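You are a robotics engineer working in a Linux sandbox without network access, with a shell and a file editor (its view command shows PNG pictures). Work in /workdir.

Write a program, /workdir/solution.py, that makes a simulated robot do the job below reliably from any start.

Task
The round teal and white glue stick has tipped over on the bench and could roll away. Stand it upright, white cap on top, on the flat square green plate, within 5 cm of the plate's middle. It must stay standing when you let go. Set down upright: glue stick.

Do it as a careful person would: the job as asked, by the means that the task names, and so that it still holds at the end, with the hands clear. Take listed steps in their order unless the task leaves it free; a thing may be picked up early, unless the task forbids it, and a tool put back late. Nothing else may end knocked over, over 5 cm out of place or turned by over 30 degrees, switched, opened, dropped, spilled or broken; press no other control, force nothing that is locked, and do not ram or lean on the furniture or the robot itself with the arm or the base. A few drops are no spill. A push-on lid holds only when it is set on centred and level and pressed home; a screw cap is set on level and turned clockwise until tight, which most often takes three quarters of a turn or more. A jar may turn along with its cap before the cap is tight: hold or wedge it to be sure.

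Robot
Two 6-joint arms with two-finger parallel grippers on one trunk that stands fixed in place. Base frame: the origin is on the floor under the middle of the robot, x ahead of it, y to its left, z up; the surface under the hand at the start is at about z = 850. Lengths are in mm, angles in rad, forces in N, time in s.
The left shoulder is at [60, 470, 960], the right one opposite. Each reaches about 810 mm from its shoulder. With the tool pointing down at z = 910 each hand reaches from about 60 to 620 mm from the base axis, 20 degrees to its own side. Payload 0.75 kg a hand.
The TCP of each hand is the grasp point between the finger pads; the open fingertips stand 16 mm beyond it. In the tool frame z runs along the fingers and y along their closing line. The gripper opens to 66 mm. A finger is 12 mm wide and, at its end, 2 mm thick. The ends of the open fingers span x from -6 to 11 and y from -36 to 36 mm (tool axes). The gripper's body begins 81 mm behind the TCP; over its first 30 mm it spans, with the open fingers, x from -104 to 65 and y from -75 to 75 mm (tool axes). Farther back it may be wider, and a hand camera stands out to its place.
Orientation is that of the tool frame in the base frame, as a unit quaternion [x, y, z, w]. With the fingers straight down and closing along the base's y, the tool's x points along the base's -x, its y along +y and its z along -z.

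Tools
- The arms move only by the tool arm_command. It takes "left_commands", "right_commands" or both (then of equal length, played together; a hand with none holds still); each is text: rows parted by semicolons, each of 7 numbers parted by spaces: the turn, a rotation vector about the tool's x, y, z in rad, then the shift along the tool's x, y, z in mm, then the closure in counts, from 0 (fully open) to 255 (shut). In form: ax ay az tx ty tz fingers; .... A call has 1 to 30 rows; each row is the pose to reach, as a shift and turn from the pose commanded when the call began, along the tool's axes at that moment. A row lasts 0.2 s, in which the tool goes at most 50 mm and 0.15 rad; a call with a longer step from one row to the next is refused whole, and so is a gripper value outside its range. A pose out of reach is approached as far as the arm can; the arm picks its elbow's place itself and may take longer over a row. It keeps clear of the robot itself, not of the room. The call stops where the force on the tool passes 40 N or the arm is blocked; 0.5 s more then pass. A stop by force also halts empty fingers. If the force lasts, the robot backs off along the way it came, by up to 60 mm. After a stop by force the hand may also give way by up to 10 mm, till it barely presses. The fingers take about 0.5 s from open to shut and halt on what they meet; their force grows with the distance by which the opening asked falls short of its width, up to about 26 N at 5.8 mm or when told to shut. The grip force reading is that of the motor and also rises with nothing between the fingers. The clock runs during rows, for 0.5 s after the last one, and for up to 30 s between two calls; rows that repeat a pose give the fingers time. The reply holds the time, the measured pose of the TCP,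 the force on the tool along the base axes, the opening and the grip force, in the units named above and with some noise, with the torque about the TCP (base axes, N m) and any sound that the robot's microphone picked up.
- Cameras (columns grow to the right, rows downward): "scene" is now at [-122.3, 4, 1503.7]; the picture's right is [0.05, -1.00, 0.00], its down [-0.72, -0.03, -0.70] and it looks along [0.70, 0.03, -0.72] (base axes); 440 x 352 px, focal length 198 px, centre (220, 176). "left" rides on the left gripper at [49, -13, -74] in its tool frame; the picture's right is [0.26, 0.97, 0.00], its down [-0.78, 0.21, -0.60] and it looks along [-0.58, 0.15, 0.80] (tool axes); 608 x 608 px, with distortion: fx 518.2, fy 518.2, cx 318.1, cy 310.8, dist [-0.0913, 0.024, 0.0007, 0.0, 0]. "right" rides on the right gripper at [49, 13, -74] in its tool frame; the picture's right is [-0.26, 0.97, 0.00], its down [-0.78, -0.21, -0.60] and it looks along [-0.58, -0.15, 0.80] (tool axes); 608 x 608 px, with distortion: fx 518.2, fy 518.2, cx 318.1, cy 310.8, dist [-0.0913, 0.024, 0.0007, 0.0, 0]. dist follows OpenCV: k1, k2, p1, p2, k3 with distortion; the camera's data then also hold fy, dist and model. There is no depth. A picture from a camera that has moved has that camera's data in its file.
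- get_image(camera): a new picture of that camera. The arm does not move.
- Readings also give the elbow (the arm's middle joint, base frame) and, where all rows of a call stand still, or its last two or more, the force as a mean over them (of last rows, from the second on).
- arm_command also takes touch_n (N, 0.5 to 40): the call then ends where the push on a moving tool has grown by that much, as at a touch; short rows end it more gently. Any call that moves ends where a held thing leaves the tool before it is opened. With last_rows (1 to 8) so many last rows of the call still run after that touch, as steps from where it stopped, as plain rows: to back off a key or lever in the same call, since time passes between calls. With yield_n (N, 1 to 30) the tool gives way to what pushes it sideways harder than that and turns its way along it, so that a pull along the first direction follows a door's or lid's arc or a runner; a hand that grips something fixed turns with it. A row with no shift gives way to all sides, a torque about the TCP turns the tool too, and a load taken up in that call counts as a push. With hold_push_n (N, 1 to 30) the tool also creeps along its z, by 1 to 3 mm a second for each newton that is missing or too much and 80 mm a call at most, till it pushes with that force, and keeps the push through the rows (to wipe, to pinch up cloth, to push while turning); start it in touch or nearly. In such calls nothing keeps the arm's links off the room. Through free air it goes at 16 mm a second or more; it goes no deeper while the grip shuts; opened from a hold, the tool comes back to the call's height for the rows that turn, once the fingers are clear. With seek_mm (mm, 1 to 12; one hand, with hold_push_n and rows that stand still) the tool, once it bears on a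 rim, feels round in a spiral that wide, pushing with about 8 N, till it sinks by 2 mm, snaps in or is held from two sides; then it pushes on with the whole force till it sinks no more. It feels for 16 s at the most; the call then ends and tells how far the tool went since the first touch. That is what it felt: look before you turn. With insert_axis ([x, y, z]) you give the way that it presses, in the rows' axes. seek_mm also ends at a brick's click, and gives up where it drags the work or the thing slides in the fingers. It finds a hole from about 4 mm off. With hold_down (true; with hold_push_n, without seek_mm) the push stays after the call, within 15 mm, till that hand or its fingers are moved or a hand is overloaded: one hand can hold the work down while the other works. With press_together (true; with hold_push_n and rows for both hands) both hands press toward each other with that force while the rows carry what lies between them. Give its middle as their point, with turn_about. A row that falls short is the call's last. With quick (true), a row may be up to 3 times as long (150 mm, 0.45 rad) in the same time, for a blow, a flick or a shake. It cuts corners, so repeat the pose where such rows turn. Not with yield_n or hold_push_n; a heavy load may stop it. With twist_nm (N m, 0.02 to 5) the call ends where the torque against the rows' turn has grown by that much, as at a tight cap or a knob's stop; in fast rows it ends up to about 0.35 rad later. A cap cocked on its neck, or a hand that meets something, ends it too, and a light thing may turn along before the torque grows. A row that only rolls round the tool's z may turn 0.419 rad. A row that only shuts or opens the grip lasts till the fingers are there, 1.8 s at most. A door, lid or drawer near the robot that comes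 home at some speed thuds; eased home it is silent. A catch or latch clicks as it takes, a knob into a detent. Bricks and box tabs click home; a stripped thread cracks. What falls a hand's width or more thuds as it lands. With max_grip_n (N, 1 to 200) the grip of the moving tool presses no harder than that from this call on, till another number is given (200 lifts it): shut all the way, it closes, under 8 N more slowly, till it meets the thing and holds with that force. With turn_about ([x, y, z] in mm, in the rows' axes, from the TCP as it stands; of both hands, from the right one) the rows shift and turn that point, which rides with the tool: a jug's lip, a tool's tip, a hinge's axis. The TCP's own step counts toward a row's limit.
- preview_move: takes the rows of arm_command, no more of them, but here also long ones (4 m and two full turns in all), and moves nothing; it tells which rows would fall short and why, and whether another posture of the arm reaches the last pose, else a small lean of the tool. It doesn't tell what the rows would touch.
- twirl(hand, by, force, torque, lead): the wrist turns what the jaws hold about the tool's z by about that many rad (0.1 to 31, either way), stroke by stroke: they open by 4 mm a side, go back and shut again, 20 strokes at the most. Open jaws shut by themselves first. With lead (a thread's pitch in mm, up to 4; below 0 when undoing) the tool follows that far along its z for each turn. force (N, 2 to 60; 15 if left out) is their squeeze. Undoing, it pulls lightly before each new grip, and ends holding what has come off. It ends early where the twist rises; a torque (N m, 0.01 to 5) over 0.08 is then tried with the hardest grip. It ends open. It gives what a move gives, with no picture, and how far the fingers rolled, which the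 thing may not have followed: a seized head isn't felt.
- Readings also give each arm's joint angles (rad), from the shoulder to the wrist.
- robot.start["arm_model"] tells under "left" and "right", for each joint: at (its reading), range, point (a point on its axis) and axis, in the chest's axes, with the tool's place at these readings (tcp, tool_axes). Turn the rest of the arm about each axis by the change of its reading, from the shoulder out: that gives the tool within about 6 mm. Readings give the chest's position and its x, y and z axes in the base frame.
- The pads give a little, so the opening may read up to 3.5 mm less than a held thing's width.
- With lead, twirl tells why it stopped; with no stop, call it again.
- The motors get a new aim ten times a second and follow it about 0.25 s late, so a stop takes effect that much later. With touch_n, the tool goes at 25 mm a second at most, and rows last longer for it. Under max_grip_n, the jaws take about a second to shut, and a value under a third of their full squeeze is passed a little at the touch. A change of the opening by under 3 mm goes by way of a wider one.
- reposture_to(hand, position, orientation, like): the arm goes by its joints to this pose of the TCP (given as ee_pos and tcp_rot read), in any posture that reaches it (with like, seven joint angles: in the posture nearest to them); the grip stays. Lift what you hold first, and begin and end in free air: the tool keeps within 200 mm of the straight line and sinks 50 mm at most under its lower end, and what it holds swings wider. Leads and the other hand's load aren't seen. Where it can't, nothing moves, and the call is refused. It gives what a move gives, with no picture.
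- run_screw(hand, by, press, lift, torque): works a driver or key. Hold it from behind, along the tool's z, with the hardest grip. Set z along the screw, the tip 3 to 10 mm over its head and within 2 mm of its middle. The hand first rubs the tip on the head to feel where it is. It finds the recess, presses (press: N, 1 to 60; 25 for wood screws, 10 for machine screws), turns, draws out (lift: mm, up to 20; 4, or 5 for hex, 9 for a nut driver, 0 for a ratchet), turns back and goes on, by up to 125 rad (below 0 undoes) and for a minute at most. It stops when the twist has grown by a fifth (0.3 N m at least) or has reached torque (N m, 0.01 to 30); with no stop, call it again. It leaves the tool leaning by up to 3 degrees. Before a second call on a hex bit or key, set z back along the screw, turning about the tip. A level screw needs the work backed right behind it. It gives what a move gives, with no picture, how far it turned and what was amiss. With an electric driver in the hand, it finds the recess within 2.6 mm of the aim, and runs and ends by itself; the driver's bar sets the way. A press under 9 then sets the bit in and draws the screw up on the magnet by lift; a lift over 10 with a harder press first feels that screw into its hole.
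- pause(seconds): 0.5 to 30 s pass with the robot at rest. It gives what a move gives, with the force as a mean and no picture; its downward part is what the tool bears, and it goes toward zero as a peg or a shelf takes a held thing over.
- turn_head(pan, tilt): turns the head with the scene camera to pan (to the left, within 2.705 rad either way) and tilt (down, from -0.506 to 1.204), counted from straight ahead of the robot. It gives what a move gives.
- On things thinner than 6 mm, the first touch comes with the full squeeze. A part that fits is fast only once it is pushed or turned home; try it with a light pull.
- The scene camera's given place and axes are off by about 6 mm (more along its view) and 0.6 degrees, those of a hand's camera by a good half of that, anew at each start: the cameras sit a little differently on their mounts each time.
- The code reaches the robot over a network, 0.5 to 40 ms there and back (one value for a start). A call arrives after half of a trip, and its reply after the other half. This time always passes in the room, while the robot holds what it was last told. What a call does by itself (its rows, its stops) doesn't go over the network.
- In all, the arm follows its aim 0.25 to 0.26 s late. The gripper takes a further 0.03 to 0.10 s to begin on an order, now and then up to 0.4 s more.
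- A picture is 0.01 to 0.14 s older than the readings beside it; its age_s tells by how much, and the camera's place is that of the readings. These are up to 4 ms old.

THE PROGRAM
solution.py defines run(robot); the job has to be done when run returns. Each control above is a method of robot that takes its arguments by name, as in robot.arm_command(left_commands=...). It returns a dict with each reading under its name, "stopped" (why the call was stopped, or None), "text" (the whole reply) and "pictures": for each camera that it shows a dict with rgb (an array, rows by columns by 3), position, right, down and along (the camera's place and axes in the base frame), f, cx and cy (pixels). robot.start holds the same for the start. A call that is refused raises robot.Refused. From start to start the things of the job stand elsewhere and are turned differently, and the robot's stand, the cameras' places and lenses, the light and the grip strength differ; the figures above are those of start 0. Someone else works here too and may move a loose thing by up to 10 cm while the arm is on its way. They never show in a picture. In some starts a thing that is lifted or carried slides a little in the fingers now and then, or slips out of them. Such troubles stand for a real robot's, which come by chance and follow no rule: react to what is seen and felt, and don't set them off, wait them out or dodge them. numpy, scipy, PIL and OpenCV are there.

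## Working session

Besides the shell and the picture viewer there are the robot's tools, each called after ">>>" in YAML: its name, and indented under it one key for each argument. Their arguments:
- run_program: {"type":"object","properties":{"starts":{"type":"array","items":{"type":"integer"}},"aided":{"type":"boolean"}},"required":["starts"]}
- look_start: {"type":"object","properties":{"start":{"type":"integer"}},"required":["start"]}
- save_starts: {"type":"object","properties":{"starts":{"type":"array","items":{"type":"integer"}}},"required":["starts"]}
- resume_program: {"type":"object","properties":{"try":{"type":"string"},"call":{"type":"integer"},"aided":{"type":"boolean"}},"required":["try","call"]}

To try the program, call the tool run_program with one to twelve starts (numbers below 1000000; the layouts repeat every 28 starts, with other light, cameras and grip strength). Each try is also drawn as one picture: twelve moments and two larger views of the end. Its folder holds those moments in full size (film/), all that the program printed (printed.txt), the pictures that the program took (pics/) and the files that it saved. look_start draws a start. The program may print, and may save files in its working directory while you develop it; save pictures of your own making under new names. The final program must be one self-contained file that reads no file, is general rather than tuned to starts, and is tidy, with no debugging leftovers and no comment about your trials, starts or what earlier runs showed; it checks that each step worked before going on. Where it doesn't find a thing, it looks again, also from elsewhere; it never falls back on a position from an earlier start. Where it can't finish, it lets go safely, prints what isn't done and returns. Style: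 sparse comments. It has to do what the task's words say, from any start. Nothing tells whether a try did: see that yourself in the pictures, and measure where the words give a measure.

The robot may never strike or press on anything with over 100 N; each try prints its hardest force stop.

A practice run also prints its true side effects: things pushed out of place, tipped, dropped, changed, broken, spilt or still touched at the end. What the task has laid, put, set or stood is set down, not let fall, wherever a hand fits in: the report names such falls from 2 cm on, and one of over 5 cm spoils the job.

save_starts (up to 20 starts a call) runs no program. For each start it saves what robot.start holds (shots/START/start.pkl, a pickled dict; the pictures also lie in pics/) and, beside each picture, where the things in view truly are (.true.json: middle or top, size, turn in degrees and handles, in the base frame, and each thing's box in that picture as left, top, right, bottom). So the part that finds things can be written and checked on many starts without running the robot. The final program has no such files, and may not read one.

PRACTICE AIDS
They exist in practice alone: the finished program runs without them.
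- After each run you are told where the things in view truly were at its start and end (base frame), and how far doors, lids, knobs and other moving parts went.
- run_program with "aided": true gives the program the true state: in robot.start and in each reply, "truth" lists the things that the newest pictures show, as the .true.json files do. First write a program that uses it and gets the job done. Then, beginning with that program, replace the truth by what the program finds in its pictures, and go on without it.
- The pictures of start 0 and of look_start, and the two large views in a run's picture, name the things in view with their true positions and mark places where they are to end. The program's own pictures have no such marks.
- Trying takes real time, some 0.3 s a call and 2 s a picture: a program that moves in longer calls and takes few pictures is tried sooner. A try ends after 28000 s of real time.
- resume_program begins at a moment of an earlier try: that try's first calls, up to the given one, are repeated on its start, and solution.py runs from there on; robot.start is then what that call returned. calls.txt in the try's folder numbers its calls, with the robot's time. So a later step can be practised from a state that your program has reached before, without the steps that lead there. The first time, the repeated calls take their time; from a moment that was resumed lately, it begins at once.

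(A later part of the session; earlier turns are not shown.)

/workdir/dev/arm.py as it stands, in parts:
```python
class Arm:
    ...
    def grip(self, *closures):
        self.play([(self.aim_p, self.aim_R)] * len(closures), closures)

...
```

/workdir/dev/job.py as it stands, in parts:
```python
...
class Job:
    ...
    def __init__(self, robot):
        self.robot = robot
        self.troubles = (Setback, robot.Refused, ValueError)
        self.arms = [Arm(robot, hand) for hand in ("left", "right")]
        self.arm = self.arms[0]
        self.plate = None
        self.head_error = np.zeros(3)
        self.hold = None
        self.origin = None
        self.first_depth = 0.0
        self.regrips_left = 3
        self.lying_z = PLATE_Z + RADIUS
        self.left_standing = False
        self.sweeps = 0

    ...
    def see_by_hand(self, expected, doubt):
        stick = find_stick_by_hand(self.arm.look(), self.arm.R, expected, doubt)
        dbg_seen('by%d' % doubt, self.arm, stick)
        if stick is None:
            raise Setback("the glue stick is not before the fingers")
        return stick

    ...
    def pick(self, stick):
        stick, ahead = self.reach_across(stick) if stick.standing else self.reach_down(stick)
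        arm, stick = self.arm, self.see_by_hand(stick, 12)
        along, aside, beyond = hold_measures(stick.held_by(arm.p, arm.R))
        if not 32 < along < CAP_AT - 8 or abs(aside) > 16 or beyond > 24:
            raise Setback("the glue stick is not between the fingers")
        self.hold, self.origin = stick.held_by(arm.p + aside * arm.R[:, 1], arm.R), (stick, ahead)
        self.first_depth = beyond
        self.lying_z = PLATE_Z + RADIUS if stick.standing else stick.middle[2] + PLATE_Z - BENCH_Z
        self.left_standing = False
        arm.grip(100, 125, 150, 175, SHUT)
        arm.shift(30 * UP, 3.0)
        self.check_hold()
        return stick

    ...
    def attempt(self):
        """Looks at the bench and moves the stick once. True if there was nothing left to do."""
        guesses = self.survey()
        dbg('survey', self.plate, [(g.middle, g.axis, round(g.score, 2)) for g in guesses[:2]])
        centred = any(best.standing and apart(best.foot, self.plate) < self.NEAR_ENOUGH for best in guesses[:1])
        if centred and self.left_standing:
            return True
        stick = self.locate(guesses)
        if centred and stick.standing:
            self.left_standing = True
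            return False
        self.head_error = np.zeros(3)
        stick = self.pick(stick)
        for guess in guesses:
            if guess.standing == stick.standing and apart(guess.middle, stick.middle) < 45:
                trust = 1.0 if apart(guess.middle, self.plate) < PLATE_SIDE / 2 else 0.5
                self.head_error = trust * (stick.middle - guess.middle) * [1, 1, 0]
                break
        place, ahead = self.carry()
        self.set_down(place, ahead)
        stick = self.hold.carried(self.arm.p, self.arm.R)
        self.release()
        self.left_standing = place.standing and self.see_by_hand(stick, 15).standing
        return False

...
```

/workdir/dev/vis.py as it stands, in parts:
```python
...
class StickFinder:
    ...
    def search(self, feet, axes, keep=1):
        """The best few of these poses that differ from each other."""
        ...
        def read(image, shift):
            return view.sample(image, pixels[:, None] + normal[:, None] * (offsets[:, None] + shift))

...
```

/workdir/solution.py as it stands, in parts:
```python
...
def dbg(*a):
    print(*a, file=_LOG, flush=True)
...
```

>>> run_program:
  starts: [1,22,21,11]

```text
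start 1: the program ran to its end; ended at 138 s after 125 calls; force stops 0; side effects: none; picture: runs/039_start1/film.png
truly, at the start (base frame, mm): glue stick middle [424.0, 320.0, 863.0], turned 33.0 degrees; smooth build plate middle [371.0, -92.0, 851.0], turned 93.0 degrees; glue stick cap middle [404.0, 351.0, 863.0], turned 33.0 degrees; funnel middle [277.0, 238.0, 912.0], turned -89.0 degrees; resin bracket middle [545.0, 390.0, 870.0], turned -114.0 degrees; cured resin cover middle [530.0, 220.0, 858.0], turned -101.0 degrees; steel drip tray middle [585.0, 480.0, 860.0], turned -90.0 degrees; resin knob middle [625.0, 480.0, 871.0], turned -78.0 degrees; resin gear middle [545.0, 570.0, 867.0], turned -90.0 degrees; sanding block middle [670.0, 200.0, 865.0], turned -90.0 degrees; scrap tub middle [650.0, -180.0, 880.0], turned -90.0 degrees; printed rook middle [795.0, 170.0, 963.0], turned -90.0 degrees; clean build platform middle [795.0, 420.0, 895.0], turned -90.0 degrees; sponge middle [670.0, -20.0, 866.0]; top drawer unit drawer middle [387.0, 280.0, 650.0], slid to 0.0 (shut 0.0, open 375.0)
truly, at the end (base frame, mm): glue stick middle [377.0, -93.0, 898.0], turned -53.0 degrees; smooth build plate middle [371.0, -92.0, 851.0], turned 93.0 degrees; funnel middle [277.0, 238.0, 912.0], turned -89.0 degrees; resin bracket middle [545.0, 390.0, 870.0], turned -114.0 degrees; resin gear middle [545.0, 570.0, 867.0], turned -90.0 degrees; steel drip tray middle [585.0, 480.0, 860.0], turned -90.0 degrees; microfibre cloth middle [602.0, -432.0, 853.0], its own corners [[482.0, -309.0, 853.0], [477.0, -543.0, 854.0], [714.0, -550.0, 853.0], [719.0, -316.0, 853.0]], 100% lying open; resin knob middle [625.0, 480.0, 871.0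], turned -78.0 degrees; worn build platform middle [570.0, -680.0, 895.0], turned -90.0 degrees; cured resin cover middle [530.0, 220.0, 858.0], turned -101.0 degrees; glue stick cap middle [377.0, -93.0, 935.0], turned -53.0 degrees
truly, parts that move: top drawer unit drawer slides from 0 (shut) to 375 (open) mm: 0 at the start, 0 to 0 on the way, 0 at the end
forced ('lie', 0, 0)
setup failed the glue stick did not get down to the surface
Done: the glue stick stands in the middle of the green plate.

start 22: the program ran to its end; ended at 133 s after 112 calls; force stops 0; side effects: none; picture: runs/039_start22/film.png
truly, at the start (base frame, mm): glue stick middle [424.0, 320.0, 863.0], turned 33.0 degrees; smooth build plate middle [384.0, -101.0, 851.0], turned 70.0 degrees; funnel middle [277.0, 238.0, 912.0], turned -89.0 degrees; glue stick cap middle [404.0, 351.0, 863.0], turned 33.0 degrees; cured resin cover middle [530.0, 220.0, 858.0], turned -101.0 degrees; resin bracket middle [545.0, 390.0, 870.0], turned -114.0 degrees; sanding block middle [670.0, 200.0, 865.0], turned -90.0 degrees; steel drip tray middle [585.0, 480.0, 860.0], turned -90.0 degrees; resin knob middle [625.0, 480.0, 871.0], turned -78.0 degrees; sponge middle [670.0, -20.0, 866.0]; top drawer unit drawer middle [387.0, 280.0, 650.0], slid to 0.0 (shut 0.0, open 375.0); scrap tub middle [650.0, -180.0, 880.0], turned -90.0 degrees
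truly, at the end (base frame, mm): glue stick middle [387.0, -97.0, 898.0], turned -4.0 degrees; smooth build plate middle [384.0, -101.0, 851.0], turned 70.0 degrees; funnel middle [277.0, 238.0, 912.0], turned -89.0 degrees; resin bracket middle [545.0, 390.0, 870.0], turned -114.0 degrees; resin gear middle [545.0, 570.0, 867.0], turned -90.0 degrees; steel drip tray middle [585.0, 480.0, 860.0], turned -90.0 degrees; microfibre cloth middle [602.0, -432.0, 853.0], its own corners [[482.0, -309.0, 853.0], [477.0, -543.0, 854.0], [714.0, -550.0, 853.0], [719.0, -316.0, 853.0]], 100% lying open; resin knob middle [625.0, 480.0, 871.0], turned -78.0 degrees; worn build platform middle [570.0, -680.0, 895.0], turned -90.0 degrees; cured resin cover middle [530.0, 220.0, 858.0], turned -101.0 degrees; glue stick cap middle [387.0, -97.0, 935.0], turned -4.0 degrees
truly, parts that move: top drawer unit drawer slides from 0 (shut) to 375 (open) mm: 0 at the start, 0 to 0 on the way, 0 at the end
forced ('lie', 0, 10)
Done: the glue stick stands in the middle of the green plate.

start 21: the program ran to its end; ended at 117 s after 108 calls; force stops 0; side effects: none; picture: runs/039_start21/film.png
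truly, at the start (base frame, mm): glue stick middle [424.0, 270.0, 863.0], turned 33.0 degrees; smooth build plate middle [336.0, -146.0, 851.0], turned -177.0 degrees; funnel middle [277.0, 188.0, 912.0], turned -89.0 degrees; glue stick cap middle [404.0, 301.0, 863.0], turned 33.0 degrees; cured resin cover middle [530.0, 170.0, 858.0], turned -101.0 degrees; resin bracket middle [545.0, 340.0, 870.0], turned -114.0 degrees; sanding block middle [670.0, 150.0, 865.0], turned -90.0 degrees; steel drip tray middle [585.0, 430.0, 860.0], turned -90.0 degrees
truly, at the end (base frame, mm): glue stick middle [342.0, -150.0, 898.0], turned -52.0 degrees; smooth build plate middle [336.0, -146.0, 851.0], turned -177.0 degrees; resin gear middle [545.0, 520.0, 867.0], turned -90.0 degrees; resin bracket middle [545.0, 340.0, 870.0], turned -114.0 degrees; funnel middle [277.0, 188.0, 912.0], turned -89.0 degrees; steel drip tray middle [585.0, 430.0, 860.0], turned -90.0 degrees; glue stick cap middle [342.0, -150.0, 935.0], turned -52.0 degrees; microfibre cloth middle [602.0, -482.0, 853.0], its own corners [[482.0, -359.0, 853.0], [477.0, -593.0, 854.0], [714.0, -600.0, 853.0], [719.0, -366.0, 853.0]], 100% lying open; resin knob middle [625.0, 430.0, 871.0], turned -78.0 degrees; worn build platform middle [570.0, -730.0, 895.0], turned -90.0 degrees; cured resin cover middle [530.0, 170.0, 858.0], turned -101.0 degrees; blow gun middle [670.0, 705.0, 863.0], turned -90.0 degrees
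truly, parts that move: blow gun trigger turns from 0 (shut) to 12 (open) degrees: -0 at the start, -0 to -0 on the way, -0 at the end; top drawer unit drawer slides from 0 (shut) to 375 (open) mm: 0 at the start, 0 to 0 on the way, 0 at the end
forced ('stand', 30, -60)
Done: the glue stick stands in the middle of the green plate.

start 11: the program ran to its end; ended at 123 s after 115 calls; force stops 0; side effects: none; picture: runs/039_start11/film.png
truly, at the start (base frame, mm): glue stick middle [424.0, 320.0, 863.0], turned 33.0 degrees; smooth build plate middle [374.0, -133.0, 851.0], turned -178.0 degrees; funnel middle [277.0, 238.0, 912.0], turned -89.0 degrees; glue stick cap middle [404.0, 351.0, 863.0], turned 33.0 degrees; cured resin cover middle [530.0, 220.0, 858.0], turned -101.0 degrees; resin bracket middle [545.0, 390.0, 870.0], turned -114.0 degrees; sanding block middle [670.0, 200.0, 865.0], turned -90.0 degrees; steel drip tray middle [585.0, 480.0, 860.0], turned -90.0 degrees; resin knob middle [625.0, 480.0, 871.0], turned -78.0 degrees; top drawer unit drawer middle [387.0, 280.0, 650.0], slid to 0.0 (shut 0.0, open 375.0); resin gear middle [545.0, 570.0, 867.0], turned -90.0 degrees; scrap tub middle [650.0, -180.0, 880.0], turned -90.0 degrees
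truly, at the end (base frame, mm): glue stick middle [384.0, -132.0, 898.0], turned -54.0 degrees; smooth build plate middle [374.0, -133.0, 851.0], turned -178.0 degrees; funnel middle [277.0, 238.0, 912.0], turned -89.0 degrees; resin bracket middle [545.0, 390.0, 870.0], turned -114.0 degrees; resin gear middle [545.0, 570.0, 867.0], turned -90.0 degrees; steel drip tray middle [585.0, 480.0, 860.0], turned -90.0 degrees; microfibre cloth middle [602.0, -432.0, 853.0], its own corners [[482.0, -309.0, 853.0], [477.0, -543.0, 854.0], [714.0, -550.0, 853.0], [719.0, -316.0, 853.0]], 100% lying open; resin knob middle [625.0, 480.0, 871.0], turned -78.0 degrees; glue stick cap middle [384.0, -132.0, 935.0], turned -54.0 degrees; worn build platform middle [570.0, -680.0, 895.0], turned -90.0 degrees; cured resin cover middle [530.0, 220.0, 858.0], turned -101.0 degrees
truly, parts that move: top drawer unit drawer slides from 0 (shut) to 375 (open) mm: 0 at the start, 0 to 0 on the way, 0 at the end
forced ('stand', 55, 45)
Done: the glue stick stands in the middle of the green plate.
```

```bash
cd /workdir; for s in 1 22 21 11; do echo "== $s"; grep -E "survey|SEEN top|SETUP|SETBACK|PLACE" runs/039_start$s/log.txt | cut -c1-230; done; echo; sed -n '/PLACE/,/SETUP/p' runs/039_start1/log.txt | cut -c1-190 | head -50
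```

```text
== 1
SEEN top [429.9 319.7 859.6] [-0.53  0.85 -0.  ] y -17.9 z 201.2 s -36.5 lean 25.1 sc 0.96 true []
PLACE [318.  -91.8 860.8] [ 1.  -0.2  0. ] [-0.1 -0.2 -1. ] plate [ 366.  -101.8  852. ] [0. 0. 0.]
=== SETUP DONE
survey [ 366.6 -102.3  852. ] [(array([415.5, 311.7, 862.5]), array([-0.5,  0.9,  0. ]), np.float64(0.9)), (array([413.3, 312.6, 862.5]), array([-0.5,  0.9,  0. ]), np.float64(0.89))]
SEEN top [429.8 321.1 859.9] [-0.54  0.84 -0.01] y -17.8 z 202.8 s -38.1 lean 24.8 sc 0.96 true []
PLACE [370.9 -96.7 852. ] [0. 0. 1.] [ 0.8 -0.7  0. ] plate [ 366.6 -102.3  852. ] [ 4.3  5.6 -0. ]
survey [ 365.5 -102.3  852. ] [(array([ 369.5, -102.3,  901. ]), array([0., 0., 1.]), np.float32(0.87)), (array([370. , -99.9, 901. ]), array([0., 0., 1.]), np.float64(0.84))]
== 22
SEEN top [422.9 321.9 859.7] [-0.55  0.84  0.02] y 1.0 z 204.1 s -40.8 lean 26.3 sc 0.92 true []
PLACE [338.9 -80.8 864.9] [ 1.  -0.2  0. ] [-0.  -0.2 -1. ] plate [387.1 -99.3 852. ] [0. 0. 0.]
=== SETUP DONE
survey [386.6 -97.8 852. ] [(array([356.6, -77.8, 901. ]), array([0., 0., 1.]), np.float32(0.95)), (array([384.8, -83.7, 862.5]), array([ 1. , -0.3,  0. ]), np.float64(0.85))]
SEEN top [390.4 -84.7 863. ] [ 0.98 -0.2   0.02] y -107.2 z 218.4 s -121.2 lean -8.6 sc 0.99 true []
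PLACE [387.4 -99.9 852. ] [0. 0. 1.] [0.9 0.5 0. ] plate [386.6 -97.8 852. ] [ 0.8 -2.1  0. ]
survey [386.5 -98.4 852. ] [(array([388.5, -96.4, 901. ]), array([0., 0., 1.]), np.float32(0.81)), (array([389.1, -94.5, 901. ]), array([0., 0., 1.]), np.float64(0.83))]
== 21
SEEN top [418.1 253.2 864. ] [-0.58  0.81 -0.06] y 2.7 z 188.0 s -16.0 lean 21.4 sc 0.97 true []
PLACE [ 359.1 -209.8  852. ] [0. 0. 1.] [ 0.7 -0.7  0. ] plate [ 329.1 -149.8  852. ] [0. 0. 0.]
=== SETUP DONE
survey [ 329.2 -149.7  852. ] [(array([ 338.3, -221. ,  901. ]), array([0., 0., 1.]), np.float64(0.82)), (array([ 357.1, -229.5,  862.5]), array([ 0.9, -0.5,  0. ]), np.float64(0.76))]
SEEN top [ 337.6 -220.7  894.5] [ 0.03 -0.02  1.  ] y 17.9 z 728.8 s -491.4 lean 80.4 sc 0.89 true []
PLACE [ 346.3 -148.   852. ] [0. 0. 1.] [0.9 0.5 0. ] plate [ 329.2 -149.7  852. ] [17.1  1.8  0. ]
survey [ 328.5 -149.8  852. ] [(array([ 338.5, -155.8,  901. ]), array([0., 0., 1.]), np.float32(0.86)), (array([ 334.5, -152.9,  901. ]), array([0., 0., 1.]), np.float64(0.76))]
== 11
SEEN top [425.3 306.4 869.6] [-0.64  0.77 -0.06] y -15.7 z 189.8 s -17.7 lean 22.3 sc 0.95 true []
PLACE [421.4 -85.8 852. ] [0. 0. 1.] [ 0.8 -0.6  0. ] plate [ 366.4 -130.8  852. ] [0. 0. 0.]
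=== SETUP DONE
survey [ 365.7 -130.7  852. ] [(array([411.7, -90.7, 901. ]), array([0., 0., 1.]), np.float32(0.86)), (array([414.7, -91.6, 901. ]), array([0., 0., 1.]), np.float64(0.76))]
SEEN top [ 415.  -107.   894.1] [ 0.07 -0.04  1.  ] y 23.4 z 637.0 s -399.4 lean 79.2 sc 0.90 true []
PLACE [ 379.6 -123.9  852. ] [0. 0. 1.] [ 0.7 -0.7  0. ] plate [ 365.7 -130.7  852. ] [13.8  6.8 -0. ]
survey [ 366.2 -131.4  852. ] [(array([ 380.2, -129.4,  901. ]), array([0., 0., 1.]), np.float32(0.87)), (array([ 373.7, -126.7,  901. ]), array([0., 0., 1.]), np.float64(0.78))]

PLACE [318.  -91.8 860.8] [ 1.  -0.2  0. ] [-0.1 -0.2 -1. ] plate [ 366.  -101.8  852. ] [0. 0. 0.]
   t 34.6 l [426.2 293.5 995.5] err [  1.5   1.  -14.5] [1.3 1.7 0.5] F [ 1.3 -0.4 -7.8] w 23.6 q [ 0.55  0.44  1.23 -0.21  1.86 -0.59]  []
SEEN held [420.2 300.2 986.4] [-0.44  0.9   0.01] y -2.1 z 10.3 s 42.3 lean -155.2 sc 0.87 true []
   t 36.5 l [404.7 200.7 999.6] err [ -3.3   2.  -10.4] [1.5 1.2 0.5] F [ 0.  -0.1 -5. ] w 23.6 q [ 0.76  0.42  1.21 -0.21  1.72 -0.89]  []
SEEN held [402.8 207.9 986.3] [ 0.06  0.99 -0.13] y -2.0 z 13.5 s 43.4 lean -155.4 sc 0.87 true []
   t 38.4 l [ 390.9  109.4 1011.5] err [-0.5  4.1  1.5] [ 0.5 -0.1  0.5] F [-10.8  14.3  -4.6] w 23.6 q [ 0.92  0.46  1.1  -0.23  1.58 -1.24]  []
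SEEN held [393.8 115.4 997.8] [ 0.56  0.8  -0.21] y -2.0 z 13.0 s 42.6 lean -155.6 sc 0.85 true []
   t 40.3 l [ 373.7   18.2 1008.6] err [-1.1  6.3 -1.4] [ 0.8 -0.1  0.6] F [-10.   17.7  -5.6] w 23.6 q [ 1.05  0.56  0.95 -0.25  1.44 -1.61]  []
SEEN held [379.9  20.4 993.8] [ 0.9   0.39 -0.17] y -1.9 z 14.7 s 43.6 lean -155.3 sc 0.84 true []
   t 42.2 l [ 355.8  -79.9 1006.9] err [-2.3  2.4 -3.1] [ 0.9 -0.1  0.5] F [-10.1  23.6  -7. ] w 23.6 q [ 1.15  0.77  0.63 -0.25  1.35 -2.04]  []
SEEN held [363.8 -82.  993.6] [ 0.99 -0.11 -0.02] y -1.8 z 14.3 s 44.0 lean -155.5 sc 0.85 true []
   t 44.1 l [355.3 -96.4 920.9] err [ 0.2  2.7 -9.2] [ 1.5 -0.1 -0. ] F [  6.7 -13.8   2.2] w 23.6 q [ 1.16  0.8   0.86 -0.27  1.06 -2.06]  []
SEEN held [363.8 -99.4 907.2] [ 0.98 -0.21  0.01] y -1.9 z 15.0 s 43.9 lean -155.6 sc 0.87 true []
   t 45.5 l [352.7 -98.7 910.4] err [ -2.2   1.9 -15.4] [ 2.  -0.1 -0.4] F [  7.3 -18.7   1.7] w 23.6 q [ 1.16  0.8   0.9  -0.25  1.01 -2.05]  []
SEEN held [ 361.  -101.5  897.1] [ 0.98 -0.21 -0.  ] y -2.2 z 14.4 s 43.8 lean -155.5 sc 0.77 true []
   t 47.1 l [355.7 -99.  903.5] err [ -1.8   1.3 -10. ] [ 1.5 -0.2 -0.3] F [  4.8 -12.9   2.8] w 23.6 q [ 1.16  0.8   0.93 -0.25  0.97 -2.03]  []
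   t 47.8 l [356.2 -99.1 902.5] err [-1.3  1.2 -8.5] [ 1.2 -0.4 -0.2] F [  4.6 -12.5   2.8] w 23.6 q [ 1.16  0.8   0.93 -0.26  0.96 -2.03]  []
   t 48.5 l [356.6 -98.8 900.8] err [-0.9  1.5 -7.7] [ 1.2 -0.4 -0.2] F [  4.1 -11.4   2.4] w 23.6 q [ 1.16  0.8   0.94 -0.26  0.95 -2.02]  []
   t 49.2 l [356.7 -99.2 900.8] err [-0.8  1.1 -5.2] [ 1.1 -0.5 -0.3] F [ 4.  -7.9  2.6] w 23.6 q [ 1.16  0.8   0.94 -0.26  0.95 -2.02]  []
   t 50.0 l [356.7 -99.6 900.8] err [-0.8  0.7 -2.7] [ 0.9 -0.4 -0.2] F [-2.6  5.8  2.3] w 23.6 q [ 1.16  0.8   0.94 -0.26  0.95 -2.02]  []
   t 50.7 l [ 357.1 -100.2  900. ] err [-0.4  0.1 -1. ] [ 0.7 -0.7 -0.1] F [ 0.9 -1.5  4.6] w 23.6 q [ 1.16  0.8   0.94 -0.26  0.94 -2.02]  []
   t 51.4 l [ 357.4 -100.9  900.1] err [-0.1 -0.6  1.6] [ 0.4 -0.8 -0.2] F [ 1.8 -3.   5.6] w 23.6 q [ 1.16  0.8   0.94 -0.26  0.94 -2.02]  []
TOUCH 4 9.3 3.4/2.8 2.4/2.8 0.7/2.4 0.7/2.6 0.7/2.3 -0.1/4.6 0.0/5.6
   t 52.2 l [356.6 -98.4 898.1] err [-0.9  1.9 -9.7] [ 1.1 -0.4 -0. ] F [-6.3 16.8 -2.9] w 23.6 q [ 1.16  0.8   0.95 -0.26  0.95 -2.02]  []
foot [319.4 -92.2 884.6] target [318.  -91.8 860.8]
   t 57.5 l [430.2 309.7 932.1] err [ 1.6 -2.6  5.2] [-0.2 -0.6 -0.5] F [ 1.9 -1.   5.3] w 23.5 q [ 0.51  0.46  1.42 -0.21  1.64 -0.48]  []
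   t 58.6 l [429.5 313.2 913.6] err [ 2.4 -1.7  4.9] [-0.1 -0.7 -0.3] F [ 1.2 -2.1  4.9] w 23.5 q [ 0.5   0.48  1.45 -0.21  1.59 -0.47]  []
SEEN held [423.  319.9 895.3] [-0.53  0.85 -0.01] y -2.0 z 20.1 s 45.8 lean -154.6 sc 0.94 true []
   t 60.3 l [428.7 313.8 899.2] err [2.3 0.4 3.1] [-0.1 -0.3  0.2] F [-1.2  1.8  4.4] w 23.5 q [ 0.5   0.51  1.45 -0.21  1.58 -0.46]  []
   t 61.0 l [429.  313.  898.2] err [ 2.6 -0.4  4.6] [-0.  -0.4  0.1] F [0.1 1.6 5. ] w 23.5 q [ 0.5   0.51  1.46 -0.21  1.58 -0.46]  []
   t 61.8 l [428.5 313.1 896.3] err [ 2.1 -0.3  5.2] [-0.2 -0.5  0.2] F [ 3.  -0.4  4.8] w 23.5 q [ 0.51  0.51  1.46 -0.21  1.57 -0.46]  []
   t 62.5 l [428.2 313.3 893.5] err [ 1.8 -0.1  4.9] [-0.1 -0.5  0.1] F [ 3.3 -1.   4.5] w 23.5 q [ 0.51  0.51  1.47 -0.21  1.56 -0.46]  []
   t 63.2 l [428.1 313.1 891.2] err [ 1.7 -0.3  5.1] [-0.1 -0.4  0.2] F [-2.1  1.2  4. ] w 23.5 q [ 0.51  0.52  1.47 -0.21  1.56 -0.46]  []
   t 63.9 l [428.7 312.5 888.5] err [ 2.3 -0.9  4.9] [-0.2 -0.6  0.2] F [ 2.5 -1.9  5. ] w 23.5 q [ 0.51  0.52  1.47 -0.21  1.55 -0.46]  []
   t 64.7 l [428.9 312.6 886.7] err [ 2.5 -0.8  5.6] [-0.2 -0.4  0. ] F [ 2.9 -1.2  5.3] w 23.5 q [ 0.51  0.52  1.47 -0.21  1.55 -0.46]  []
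   t 65.4 l [428.9 312.6 883.9] err [ 2.5 -0.8  5.3] [-0.2 -0.4  0. ] F [ 1.7 -0.6  5.2] w 23.5 q [ 0.51  0.53  1.47 -0.21  1.54 -0.46]  []
foot [446.7 280.  865.6] target [446.6 279.  858.7]
   t 68.3 l [428.9 312.6 883.5] err [ 2.5 -0.8  4.9] [-0.2 -0.4  0. ] F [1.4 0.1 0.2] w 65.6 q [ 0.51  0.53  1.47 -0.21  1.54 -0.46]  []
   t 70.1 l [438.9 296.6 927.1] err [0.9 1.4 3.5] [ 0.1 -0.4  0.2] F [-14.1  10.5  -1.1] w 65.6 q [ 0.53  0.53  1.31 -0.21  1.7  -0.46]  []
=== SETUP DONE
PLACE [370.9 -96.7 852. ] [0. 0. 1.] [ 0.8 -0.7  0. ] plate [ 366.6 -102.3  852. ] [ 4.3  5.6 -0. ]
   t 100.0 l [422.2 309.7 998.9] err [ -0.8   1.2 -11.2] [0.3 1.3 0.3] F [ 2.2 -0.5 -8.6] w 23.6 q [ 0.3  -0.04  1.88  0.27  1.03  2.25]  []
SEEN held [425.8 307.  986.3] [-0.47  0.88 -0.02] y -1.3 z 13.6 s 45.6 lean 20.3 sc 0.81 true []
   t 102.0 l [ 408.6  231.1 1010.4] err [-3.3  1.2 -0. ] [0.  0.3 0.3] F [-9.9  8.5 -2.2] w 23.6 q [ 0.65 -0.01  1.8  -0.12  0.99  2.31]  []
SEEN held [414.5 229.8 998.4] [-0.13  0.97  0.18] y -1.4 z 13.5 s 46.0 lean 20.3 sc 0.88 true []
   t 104.0 l [ 401.   157.1 1011.2] err [-0.2  2.8  0.4] [0.  0.1 0.7] F [-8.2  9.6 -2.8] w 23.6 q [ 0.9   0.1   1.71 -0.46  0.96  2.24]  []
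SEEN held [ 408.6  155.7 1000.4] [0.17 0.89 0.43] y -1.0 z 13.2 s 46.6 lean 20.2 sc 0.81 true []
   t 106.4 l [ 389.4   84.5 1011.5] err [-1.3  3.8  0.4] [ 0.3 -0.1  0.8] F [-6.8 12.3 -1.9] w 23.6 q [ 1.08  0.21  1.64 -0.75  0.9   2.09]  []
SEEN held [ 398.7   81.6 1002.6] [0.34 0.64 0.68] y -1.4 z 13.0 s 46.7 lean 20.4 sc 0.88 true []
   t 108.6 l [ 381.5   12.9 1011.9] err [ 1.   4.4 -0.9] [0.1 0.1 0.6] F [-5.4 13.4 -1.4] w 23.6 q [ 1.17  0.32  1.58 -1.    0.76  1.88]  []
```

```bash
cd /workdir; python3 - <<'E'
import glob,re
sc=[]
for f in sorted(glob.glob('runs/03*/log.txt')):
    L=open(f).read().split('\n')
    for i,l in enumerate(L):
        if l.startswith('foot'):
            for m in L[i+1:i+5]:
                if m.startswith('SEEN by15'):
                    s=re.search(r'sc (\d\.\d+)',m);sc.append((float(s.group(1)) if s else 0,f.split('/')[1]))
print(sorted(sc))
E
for r in runs/039_start22 runs/034_start22 runs/033_start9 runs/033_start8; do echo $r; ls $r/pics/*.png | xargs -n1 basename | tr '\n' ' '; echo; done
```

```text
[(0.84, '039_start21'), (0.87, '031_start7'), (0.9, '032_start14'), (0.91, '030_start113'), (0.92, '030_start116'), (0.92, '030_start117'), (0.92, '032_start3'), (0.93, '031_start6'), (0.93, '038_start0'), (0.93, '038_start5'), (0.94, '033_start19'), (0.94, '034_start10'), (0.94, '038_start2'), (0.94, '039_start11'), (0.95, '032_start0'), (0.95, '033_start9'), (0.95, '038_start21'), (0.95, '038_start3'), (0.95, '039_start22'), (0.96, '032_start11'), (0.96, '034_start20'), (0.96, '038_start9'), (0.97, '033_start8'), (0.97, '034_start22'), (0.98, '030_start114'), (0.98, '031_start2'), (0.98, '038_start1'), (0.98, '038_start10'), (0.99, '034_start2'), (1.0, '030_start115'), (1.0, '031_start10'), (1.0, '031_start4'), (1.0, '032_start12'),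 (1.0, '033_start15'), (1.0, '033_start16'), (1.0, '034_start9'), (1.0, '039_start1'), (1.01, '030_start118')]
runs/039_start22
000_left.png 000_right.png 000_scene.png 005_scene.png 007_left.png 010_left.png 012_left.png 026_left.png 029_left.png 032_left.png 034_left.png 036_left.png 039_left.png 041_left.png 043_left.png 044_scene.png 046_left.png 062_scene.png 064_left.png 068_right.png 071_right.png 083_right.png 087_right.png 089_right.png 092_right.png 094_right.png 096_right.png 099_right.png 101_right.png 102_scene.png 104_right.png 127_right.png 131_scene.png 
runs/034_start22
000_left.png 000_right.png 000_scene.png 005_scene.png 007_left.png 010_left.png 012_left.png 028_left.png 032_left.png 035_left.png 037_left.png 039_left.png 042_left.png 044_left.png 045_scene.png 047_left.png 061_scene.png 063_left.png 068_right.png 070_right.png 087_right.png 091_right.png 093_right.png 096_right.png 098_right.png 099_scene.png 101_right.png 117_scene.png 119_right.png 122_right.png 124_right.png 136_right.png 140_right.png 142_right.png 144_right.png 146_right.png 149_right.png 151_right.png 153_right.png 154_scene.png 156_right.png 177_right.png 180_scene.png 
runs/033_start9
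000_left.png 000_right.png 000_scene.png 005_scene.png 007_left.png 010_left.png 012_left.png 027_left.png 031_left.png 039_scene.png 041_right.png 045_right.png 047_right.png 061_right.png 065_right.png 067_right.png 069_right.png 072_right.png 074_right.png 076_right.png 079_right.png 081_right.png 083_right.png 086_right.png 087_scene.png 089_right.png 105_scene.png 107_right.png 110_right.png 112_right.png 125_right.png 129_right.png 131_right.png 133_right.png 136_right.png 138_right.png 140_right.png 142_right.png 145_right.png 146_scene.png 148_right.png 165_right.png 169_scene.png 
runs/033_start8
000_left.png 000_right.png 000_scene.png 005_scene.png 007_left.png 010_left.png 012_left.png 027_left.png 031_left.png 039_scene.png 041_right.png 045_right.png 047_right.png 074_right.png 078_right.png 080_right.png 083_right.png 085_right.png 086_scene.png 088_right.png 104_scene.png 106_right.png 109_right.png 111_right.png 113_right.png 126_right.png 130_right.png 132_right.png 135_right.png 137_right.png 139_right.png 141_right.png 142_scene.png 144_right.png 165_right.png 168_scene.png 
```

```bash
cd /workdir/dev; python3 - <<'E'
def sub(f,a,b):
    s=open(f).read();assert s.count(a)==1,(f,a,s.count(a));open(f,'w').write(s.replace(a,b))
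sub('job.py','''        if centred and stick.standing:
            self.left_standing = True
            return False
''','''        self.left_standing = centred and stick.standing
        if self.left_standing:
            return False
''')
sub('job.py','''        self.left_standing = False
        arm.grip(100''','''        arm.grip(100''')
sub('job.py','''        self.left_standing = place.standing and self.see_by_hand(stick, 15).standing
''','''        if place.standing:
            stick = self.see_by_hand(stick, 15)
            self.left_standing = stick.standing and stick.score > 0.7
''')
sub('job.py','''        """Looks at the bench and moves the stick once. True if there was nothing left to do."""
''','''        """Looks at the bench and moves the stick once. True if there was nothing left to do.

        To the head a stick that lies pointing away looks upright, so a hand's camera must have seen it stand too.
        """
''')
E
cat > final.sh <<'E'
cd /workdir/dev
python3 - <<'P'
import re
parts=[open(f).read().strip('\n') for f in ('head.py','vis.py','arm.py','job.py')]
text='\n\n\n'.join(parts)+'\n'
text=''.join(l for l in text.splitlines(True) if not re.match(r'\s*dbg(_move|_seen)?\(',l))
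open('../solution.py','w').write(text)
P
E
sh final.sh; cd ..; grep -n dbg solution.py; awk 'length>120' solution.py; python3 -m pyflakes solution.py 2>&1 | head; python3 -c "import solution"; diff dev/old/solution_v5.py solution.py; md5sum solution.py; cp solution.py dev/old/solution_v6.py
```

```text
python3.13: No module named pyflakes
2a3
> from itertools import chain
38a40,43
> class OutOfSight(Setback):
>     pass
> 
> 
310a316,333
> def spot_upright(view, plate):
>     """The stick standing near the plate's middle, or None. It goes by the outline, as the label can hide the teal."""
>     x, y = grid(*[np.arange(-60, 61, 2.0)] * 2)
>     feet = plate + np.column_stack([x, y, 0 * x])
>     green = np.median(view.sample(view.smooth, view.project(feet)), 0)
>     other = np.clip(np.linalg.norm(view.smooth / green - 1, axis=2) / 0.3 - 0.7, 0, 1).astype(np.float32)
>     bright = np.clip((view.smooth.min(2) / green[1] - 1) / 0.2, 0, 1).astype(np.float32)
>     out = level(plate - view.pos)
>     side, clear = np.cross(UP, out), RADIUS + 2 / view.scale(plate)
>     body = [s * UP - 0.8 * RADIUS * out + k * side for s in np.arange(6, CAP_AT, 8) for k in (-6, 6)]
>     cap = [LENGTH * UP + 7 * heading(angle) for angle in np.arange(6.0)] + [84 * UP - RADIUS * out]
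>     flanks = [s * UP + k * clear * side for s in np.linspace(0, LENGTH, 8) for k in (-1, 1)]
>     ends = [LENGTH * UP + clear * out, -clear * out]
>     scores = np.min([view.sample(image, view.project(feet[:, None] + np.array(points))).mean(1)
>                      for image, points in ((other, body), (bright, cap), (1 - other, flanks), (1 - other, ends))], 0)
>     return best_of([Stick(feet[np.argmax(scores)], UP, scores.max())], 0.66)
> 
> 
374a398
> 
549d572
< 
596,597c619,620
< def viewpoints(arm, spot, way, height):
<     """Costs and poses from which the hand's camera looks down on a spot, best with the hand leaning toward way."""
---
> def viewpoints(arm, guess, height):
>     """Costs and poses from which the hand's camera looks down on a guess; aslant if it stands, to see past its cap."""
599,600c622,624
<     out = level(spot - arm.shoulder)
<     for slant in (0.0, 0.3, 0.6, 0.9):
---
>     out = level(guess.middle - arm.shoulder)
>     way = out if guess.standing else guess.axis
>     for slant in (0.6, 0.9) if guess.standing else (0.0, 0.3, 0.6, 0.9):
604c628
<             p = spot - ray * height / np.cos(slant)
---
>             p = guess.middle - ray * height / np.cos(slant)
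612c636
<     SWEEP = [np.array([x, y, BENCH_Z]) for y in (0, 220, -220, 440, -440) for x in (350, 550)]
---
>     SWEEP = np.array([[x, y, BENCH_Z] for y in (0, 220, 440, -220, -440) for x in (300, 500)])
628a653
>         self.sweeps = 0
638,639c663,664
<     def look_down_on(self, spot, way=np.array([1.0, 0.0, 0.0]), height=175.0):
<         arm, p, R = cheapest(option for arm in self.arms for option in viewpoints(arm, spot, way, height))
---
>     def look_down_on(self, guess, height):
>         arm, p, R = cheapest(option for arm in self.arms for option in viewpoints(arm, guess, height))
643a669,678
>     def sweep(self, find):
>         """What find sees in the pictures of a hand held high over the bench, at other places than the last time."""
>         shift = self.sweeps % 2 * np.array([-60, 110, 0])
>         self.sweeps += 1
>         for spot in self.SWEEP + shift:
>             with suppress(OutOfReach):
>                 found = find(self.look_down_on(Stick(spot, heading(0.0)), 310.0))
>                 if found is not None:
>                     yield found
> 
645c680
<         """Finds the plate, with the arms out of the way, and returns guesses at the stick."""
---
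>         """Finds the plate, with the arms out of the way, and returns guesses at the stick, the best first."""
654,659c689,694
<             if self.plate is not None and guesses:
<                 break
<         for spot in self.SWEEP[:6]:
<             if self.plate is None:
<                 with suppress(OutOfReach):
<                     self.plate = find_plate(self.look_down_on(spot, height=330.0))
---
>             if self.plate is not None:
>                 upright = spot_upright(view, self.plate)
>                 if upright or guesses:
>                     return [upright] + guesses if upright else guesses
>         if self.plate is None:
>             self.plate = next(self.sweep(find_plate), None)
661c696
<             raise Setback("the green plate is not in sight")
---
>             raise OutOfSight("the green plate is not in sight")
665,666c700,701
<         """Checks the best guesses with a hand's camera, then searches the bench with it."""
<         spots = []
---
>         """Checks the best guesses from near by with a hand's camera, then searches the bench with it."""
>         likely = []
668,677c703,710
<             if len(spots) < 3 and all(apart(guess.middle, spot) > 80 for spot, *_ in spots):
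<                 spots.append((guess.foot,) if guess.standing else (guess.middle, guess.axis))
<         for spot in spots + [(spot,) for spot in self.SWEEP]:
<             try:
<                 stick = find_stick(self.look_down_on(*spot))
<             except OutOfReach:
<                 continue
<             if stick is not None:
<                 return stick
<         raise Setback("the glue stick is not in sight")
---
>             if len(likely) < 3 and all(apart(guess.middle, other.middle) > 80 for other in likely):
>                 likely.append(guess)
>         for guess in chain(likely, self.sweep(find_stick)):
>             with suppress(OutOfReach):
>                 stick = find_stick(self.look_down_on(guess, 175.0))
>                 if stick is not None:
>                     return stick
>         raise OutOfSight("the glue stick is not in sight")
764d796
<         self.left_standing = False
838c870,873
<         """Looks at the bench and moves the stick once. True if there was nothing left to do."""
---
>         """Looks at the bench and moves the stick once. True if there was nothing left to do.
> 
>         To the head a stick that lies pointing away looks upright, so a hand's camera must have seen it stand too.
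>         """
840,842c875
<         on_plate = [guess for guess in guesses if apart(guess.foot, self.plate) < PLATE_SIDE / 2]
<         upright = best_of([guess for guess in on_plate if guess.standing], on_plate[0].score - 0.06 if on_plate else 0)
<         centred = upright is not None and apart(upright.foot, self.plate) < self.NEAR_ENOUGH
---
>         centred = any(best.standing and apart(best.foot, self.plate) < self.NEAR_ENOUGH for best in guesses[:1])
846,847c879,880
<         if centred and stick.standing:
<             self.left_standing = True
---
>         self.left_standing = centred and stick.standing
>         if self.left_standing:
860c893,895
<         self.left_standing = place.standing and self.see_by_hand(stick, 15).standing
---
>         if place.standing:
>             stick = self.see_by_hand(stick, 15)
>             self.left_standing = stick.standing and stick.score > 0.7
864c899
<         unreachable = 0
---
>         dead_ends = 0
873,874c908,909
<                 unreachable += isinstance(trouble, OutOfReach)
<                 if unreachable == 3:
---
>                 dead_ends += isinstance(trouble, (OutOfReach, OutOfSight))
>                 if dead_ends == 3:
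48721997caae77b301a55884e0c12e00  solution.py
```

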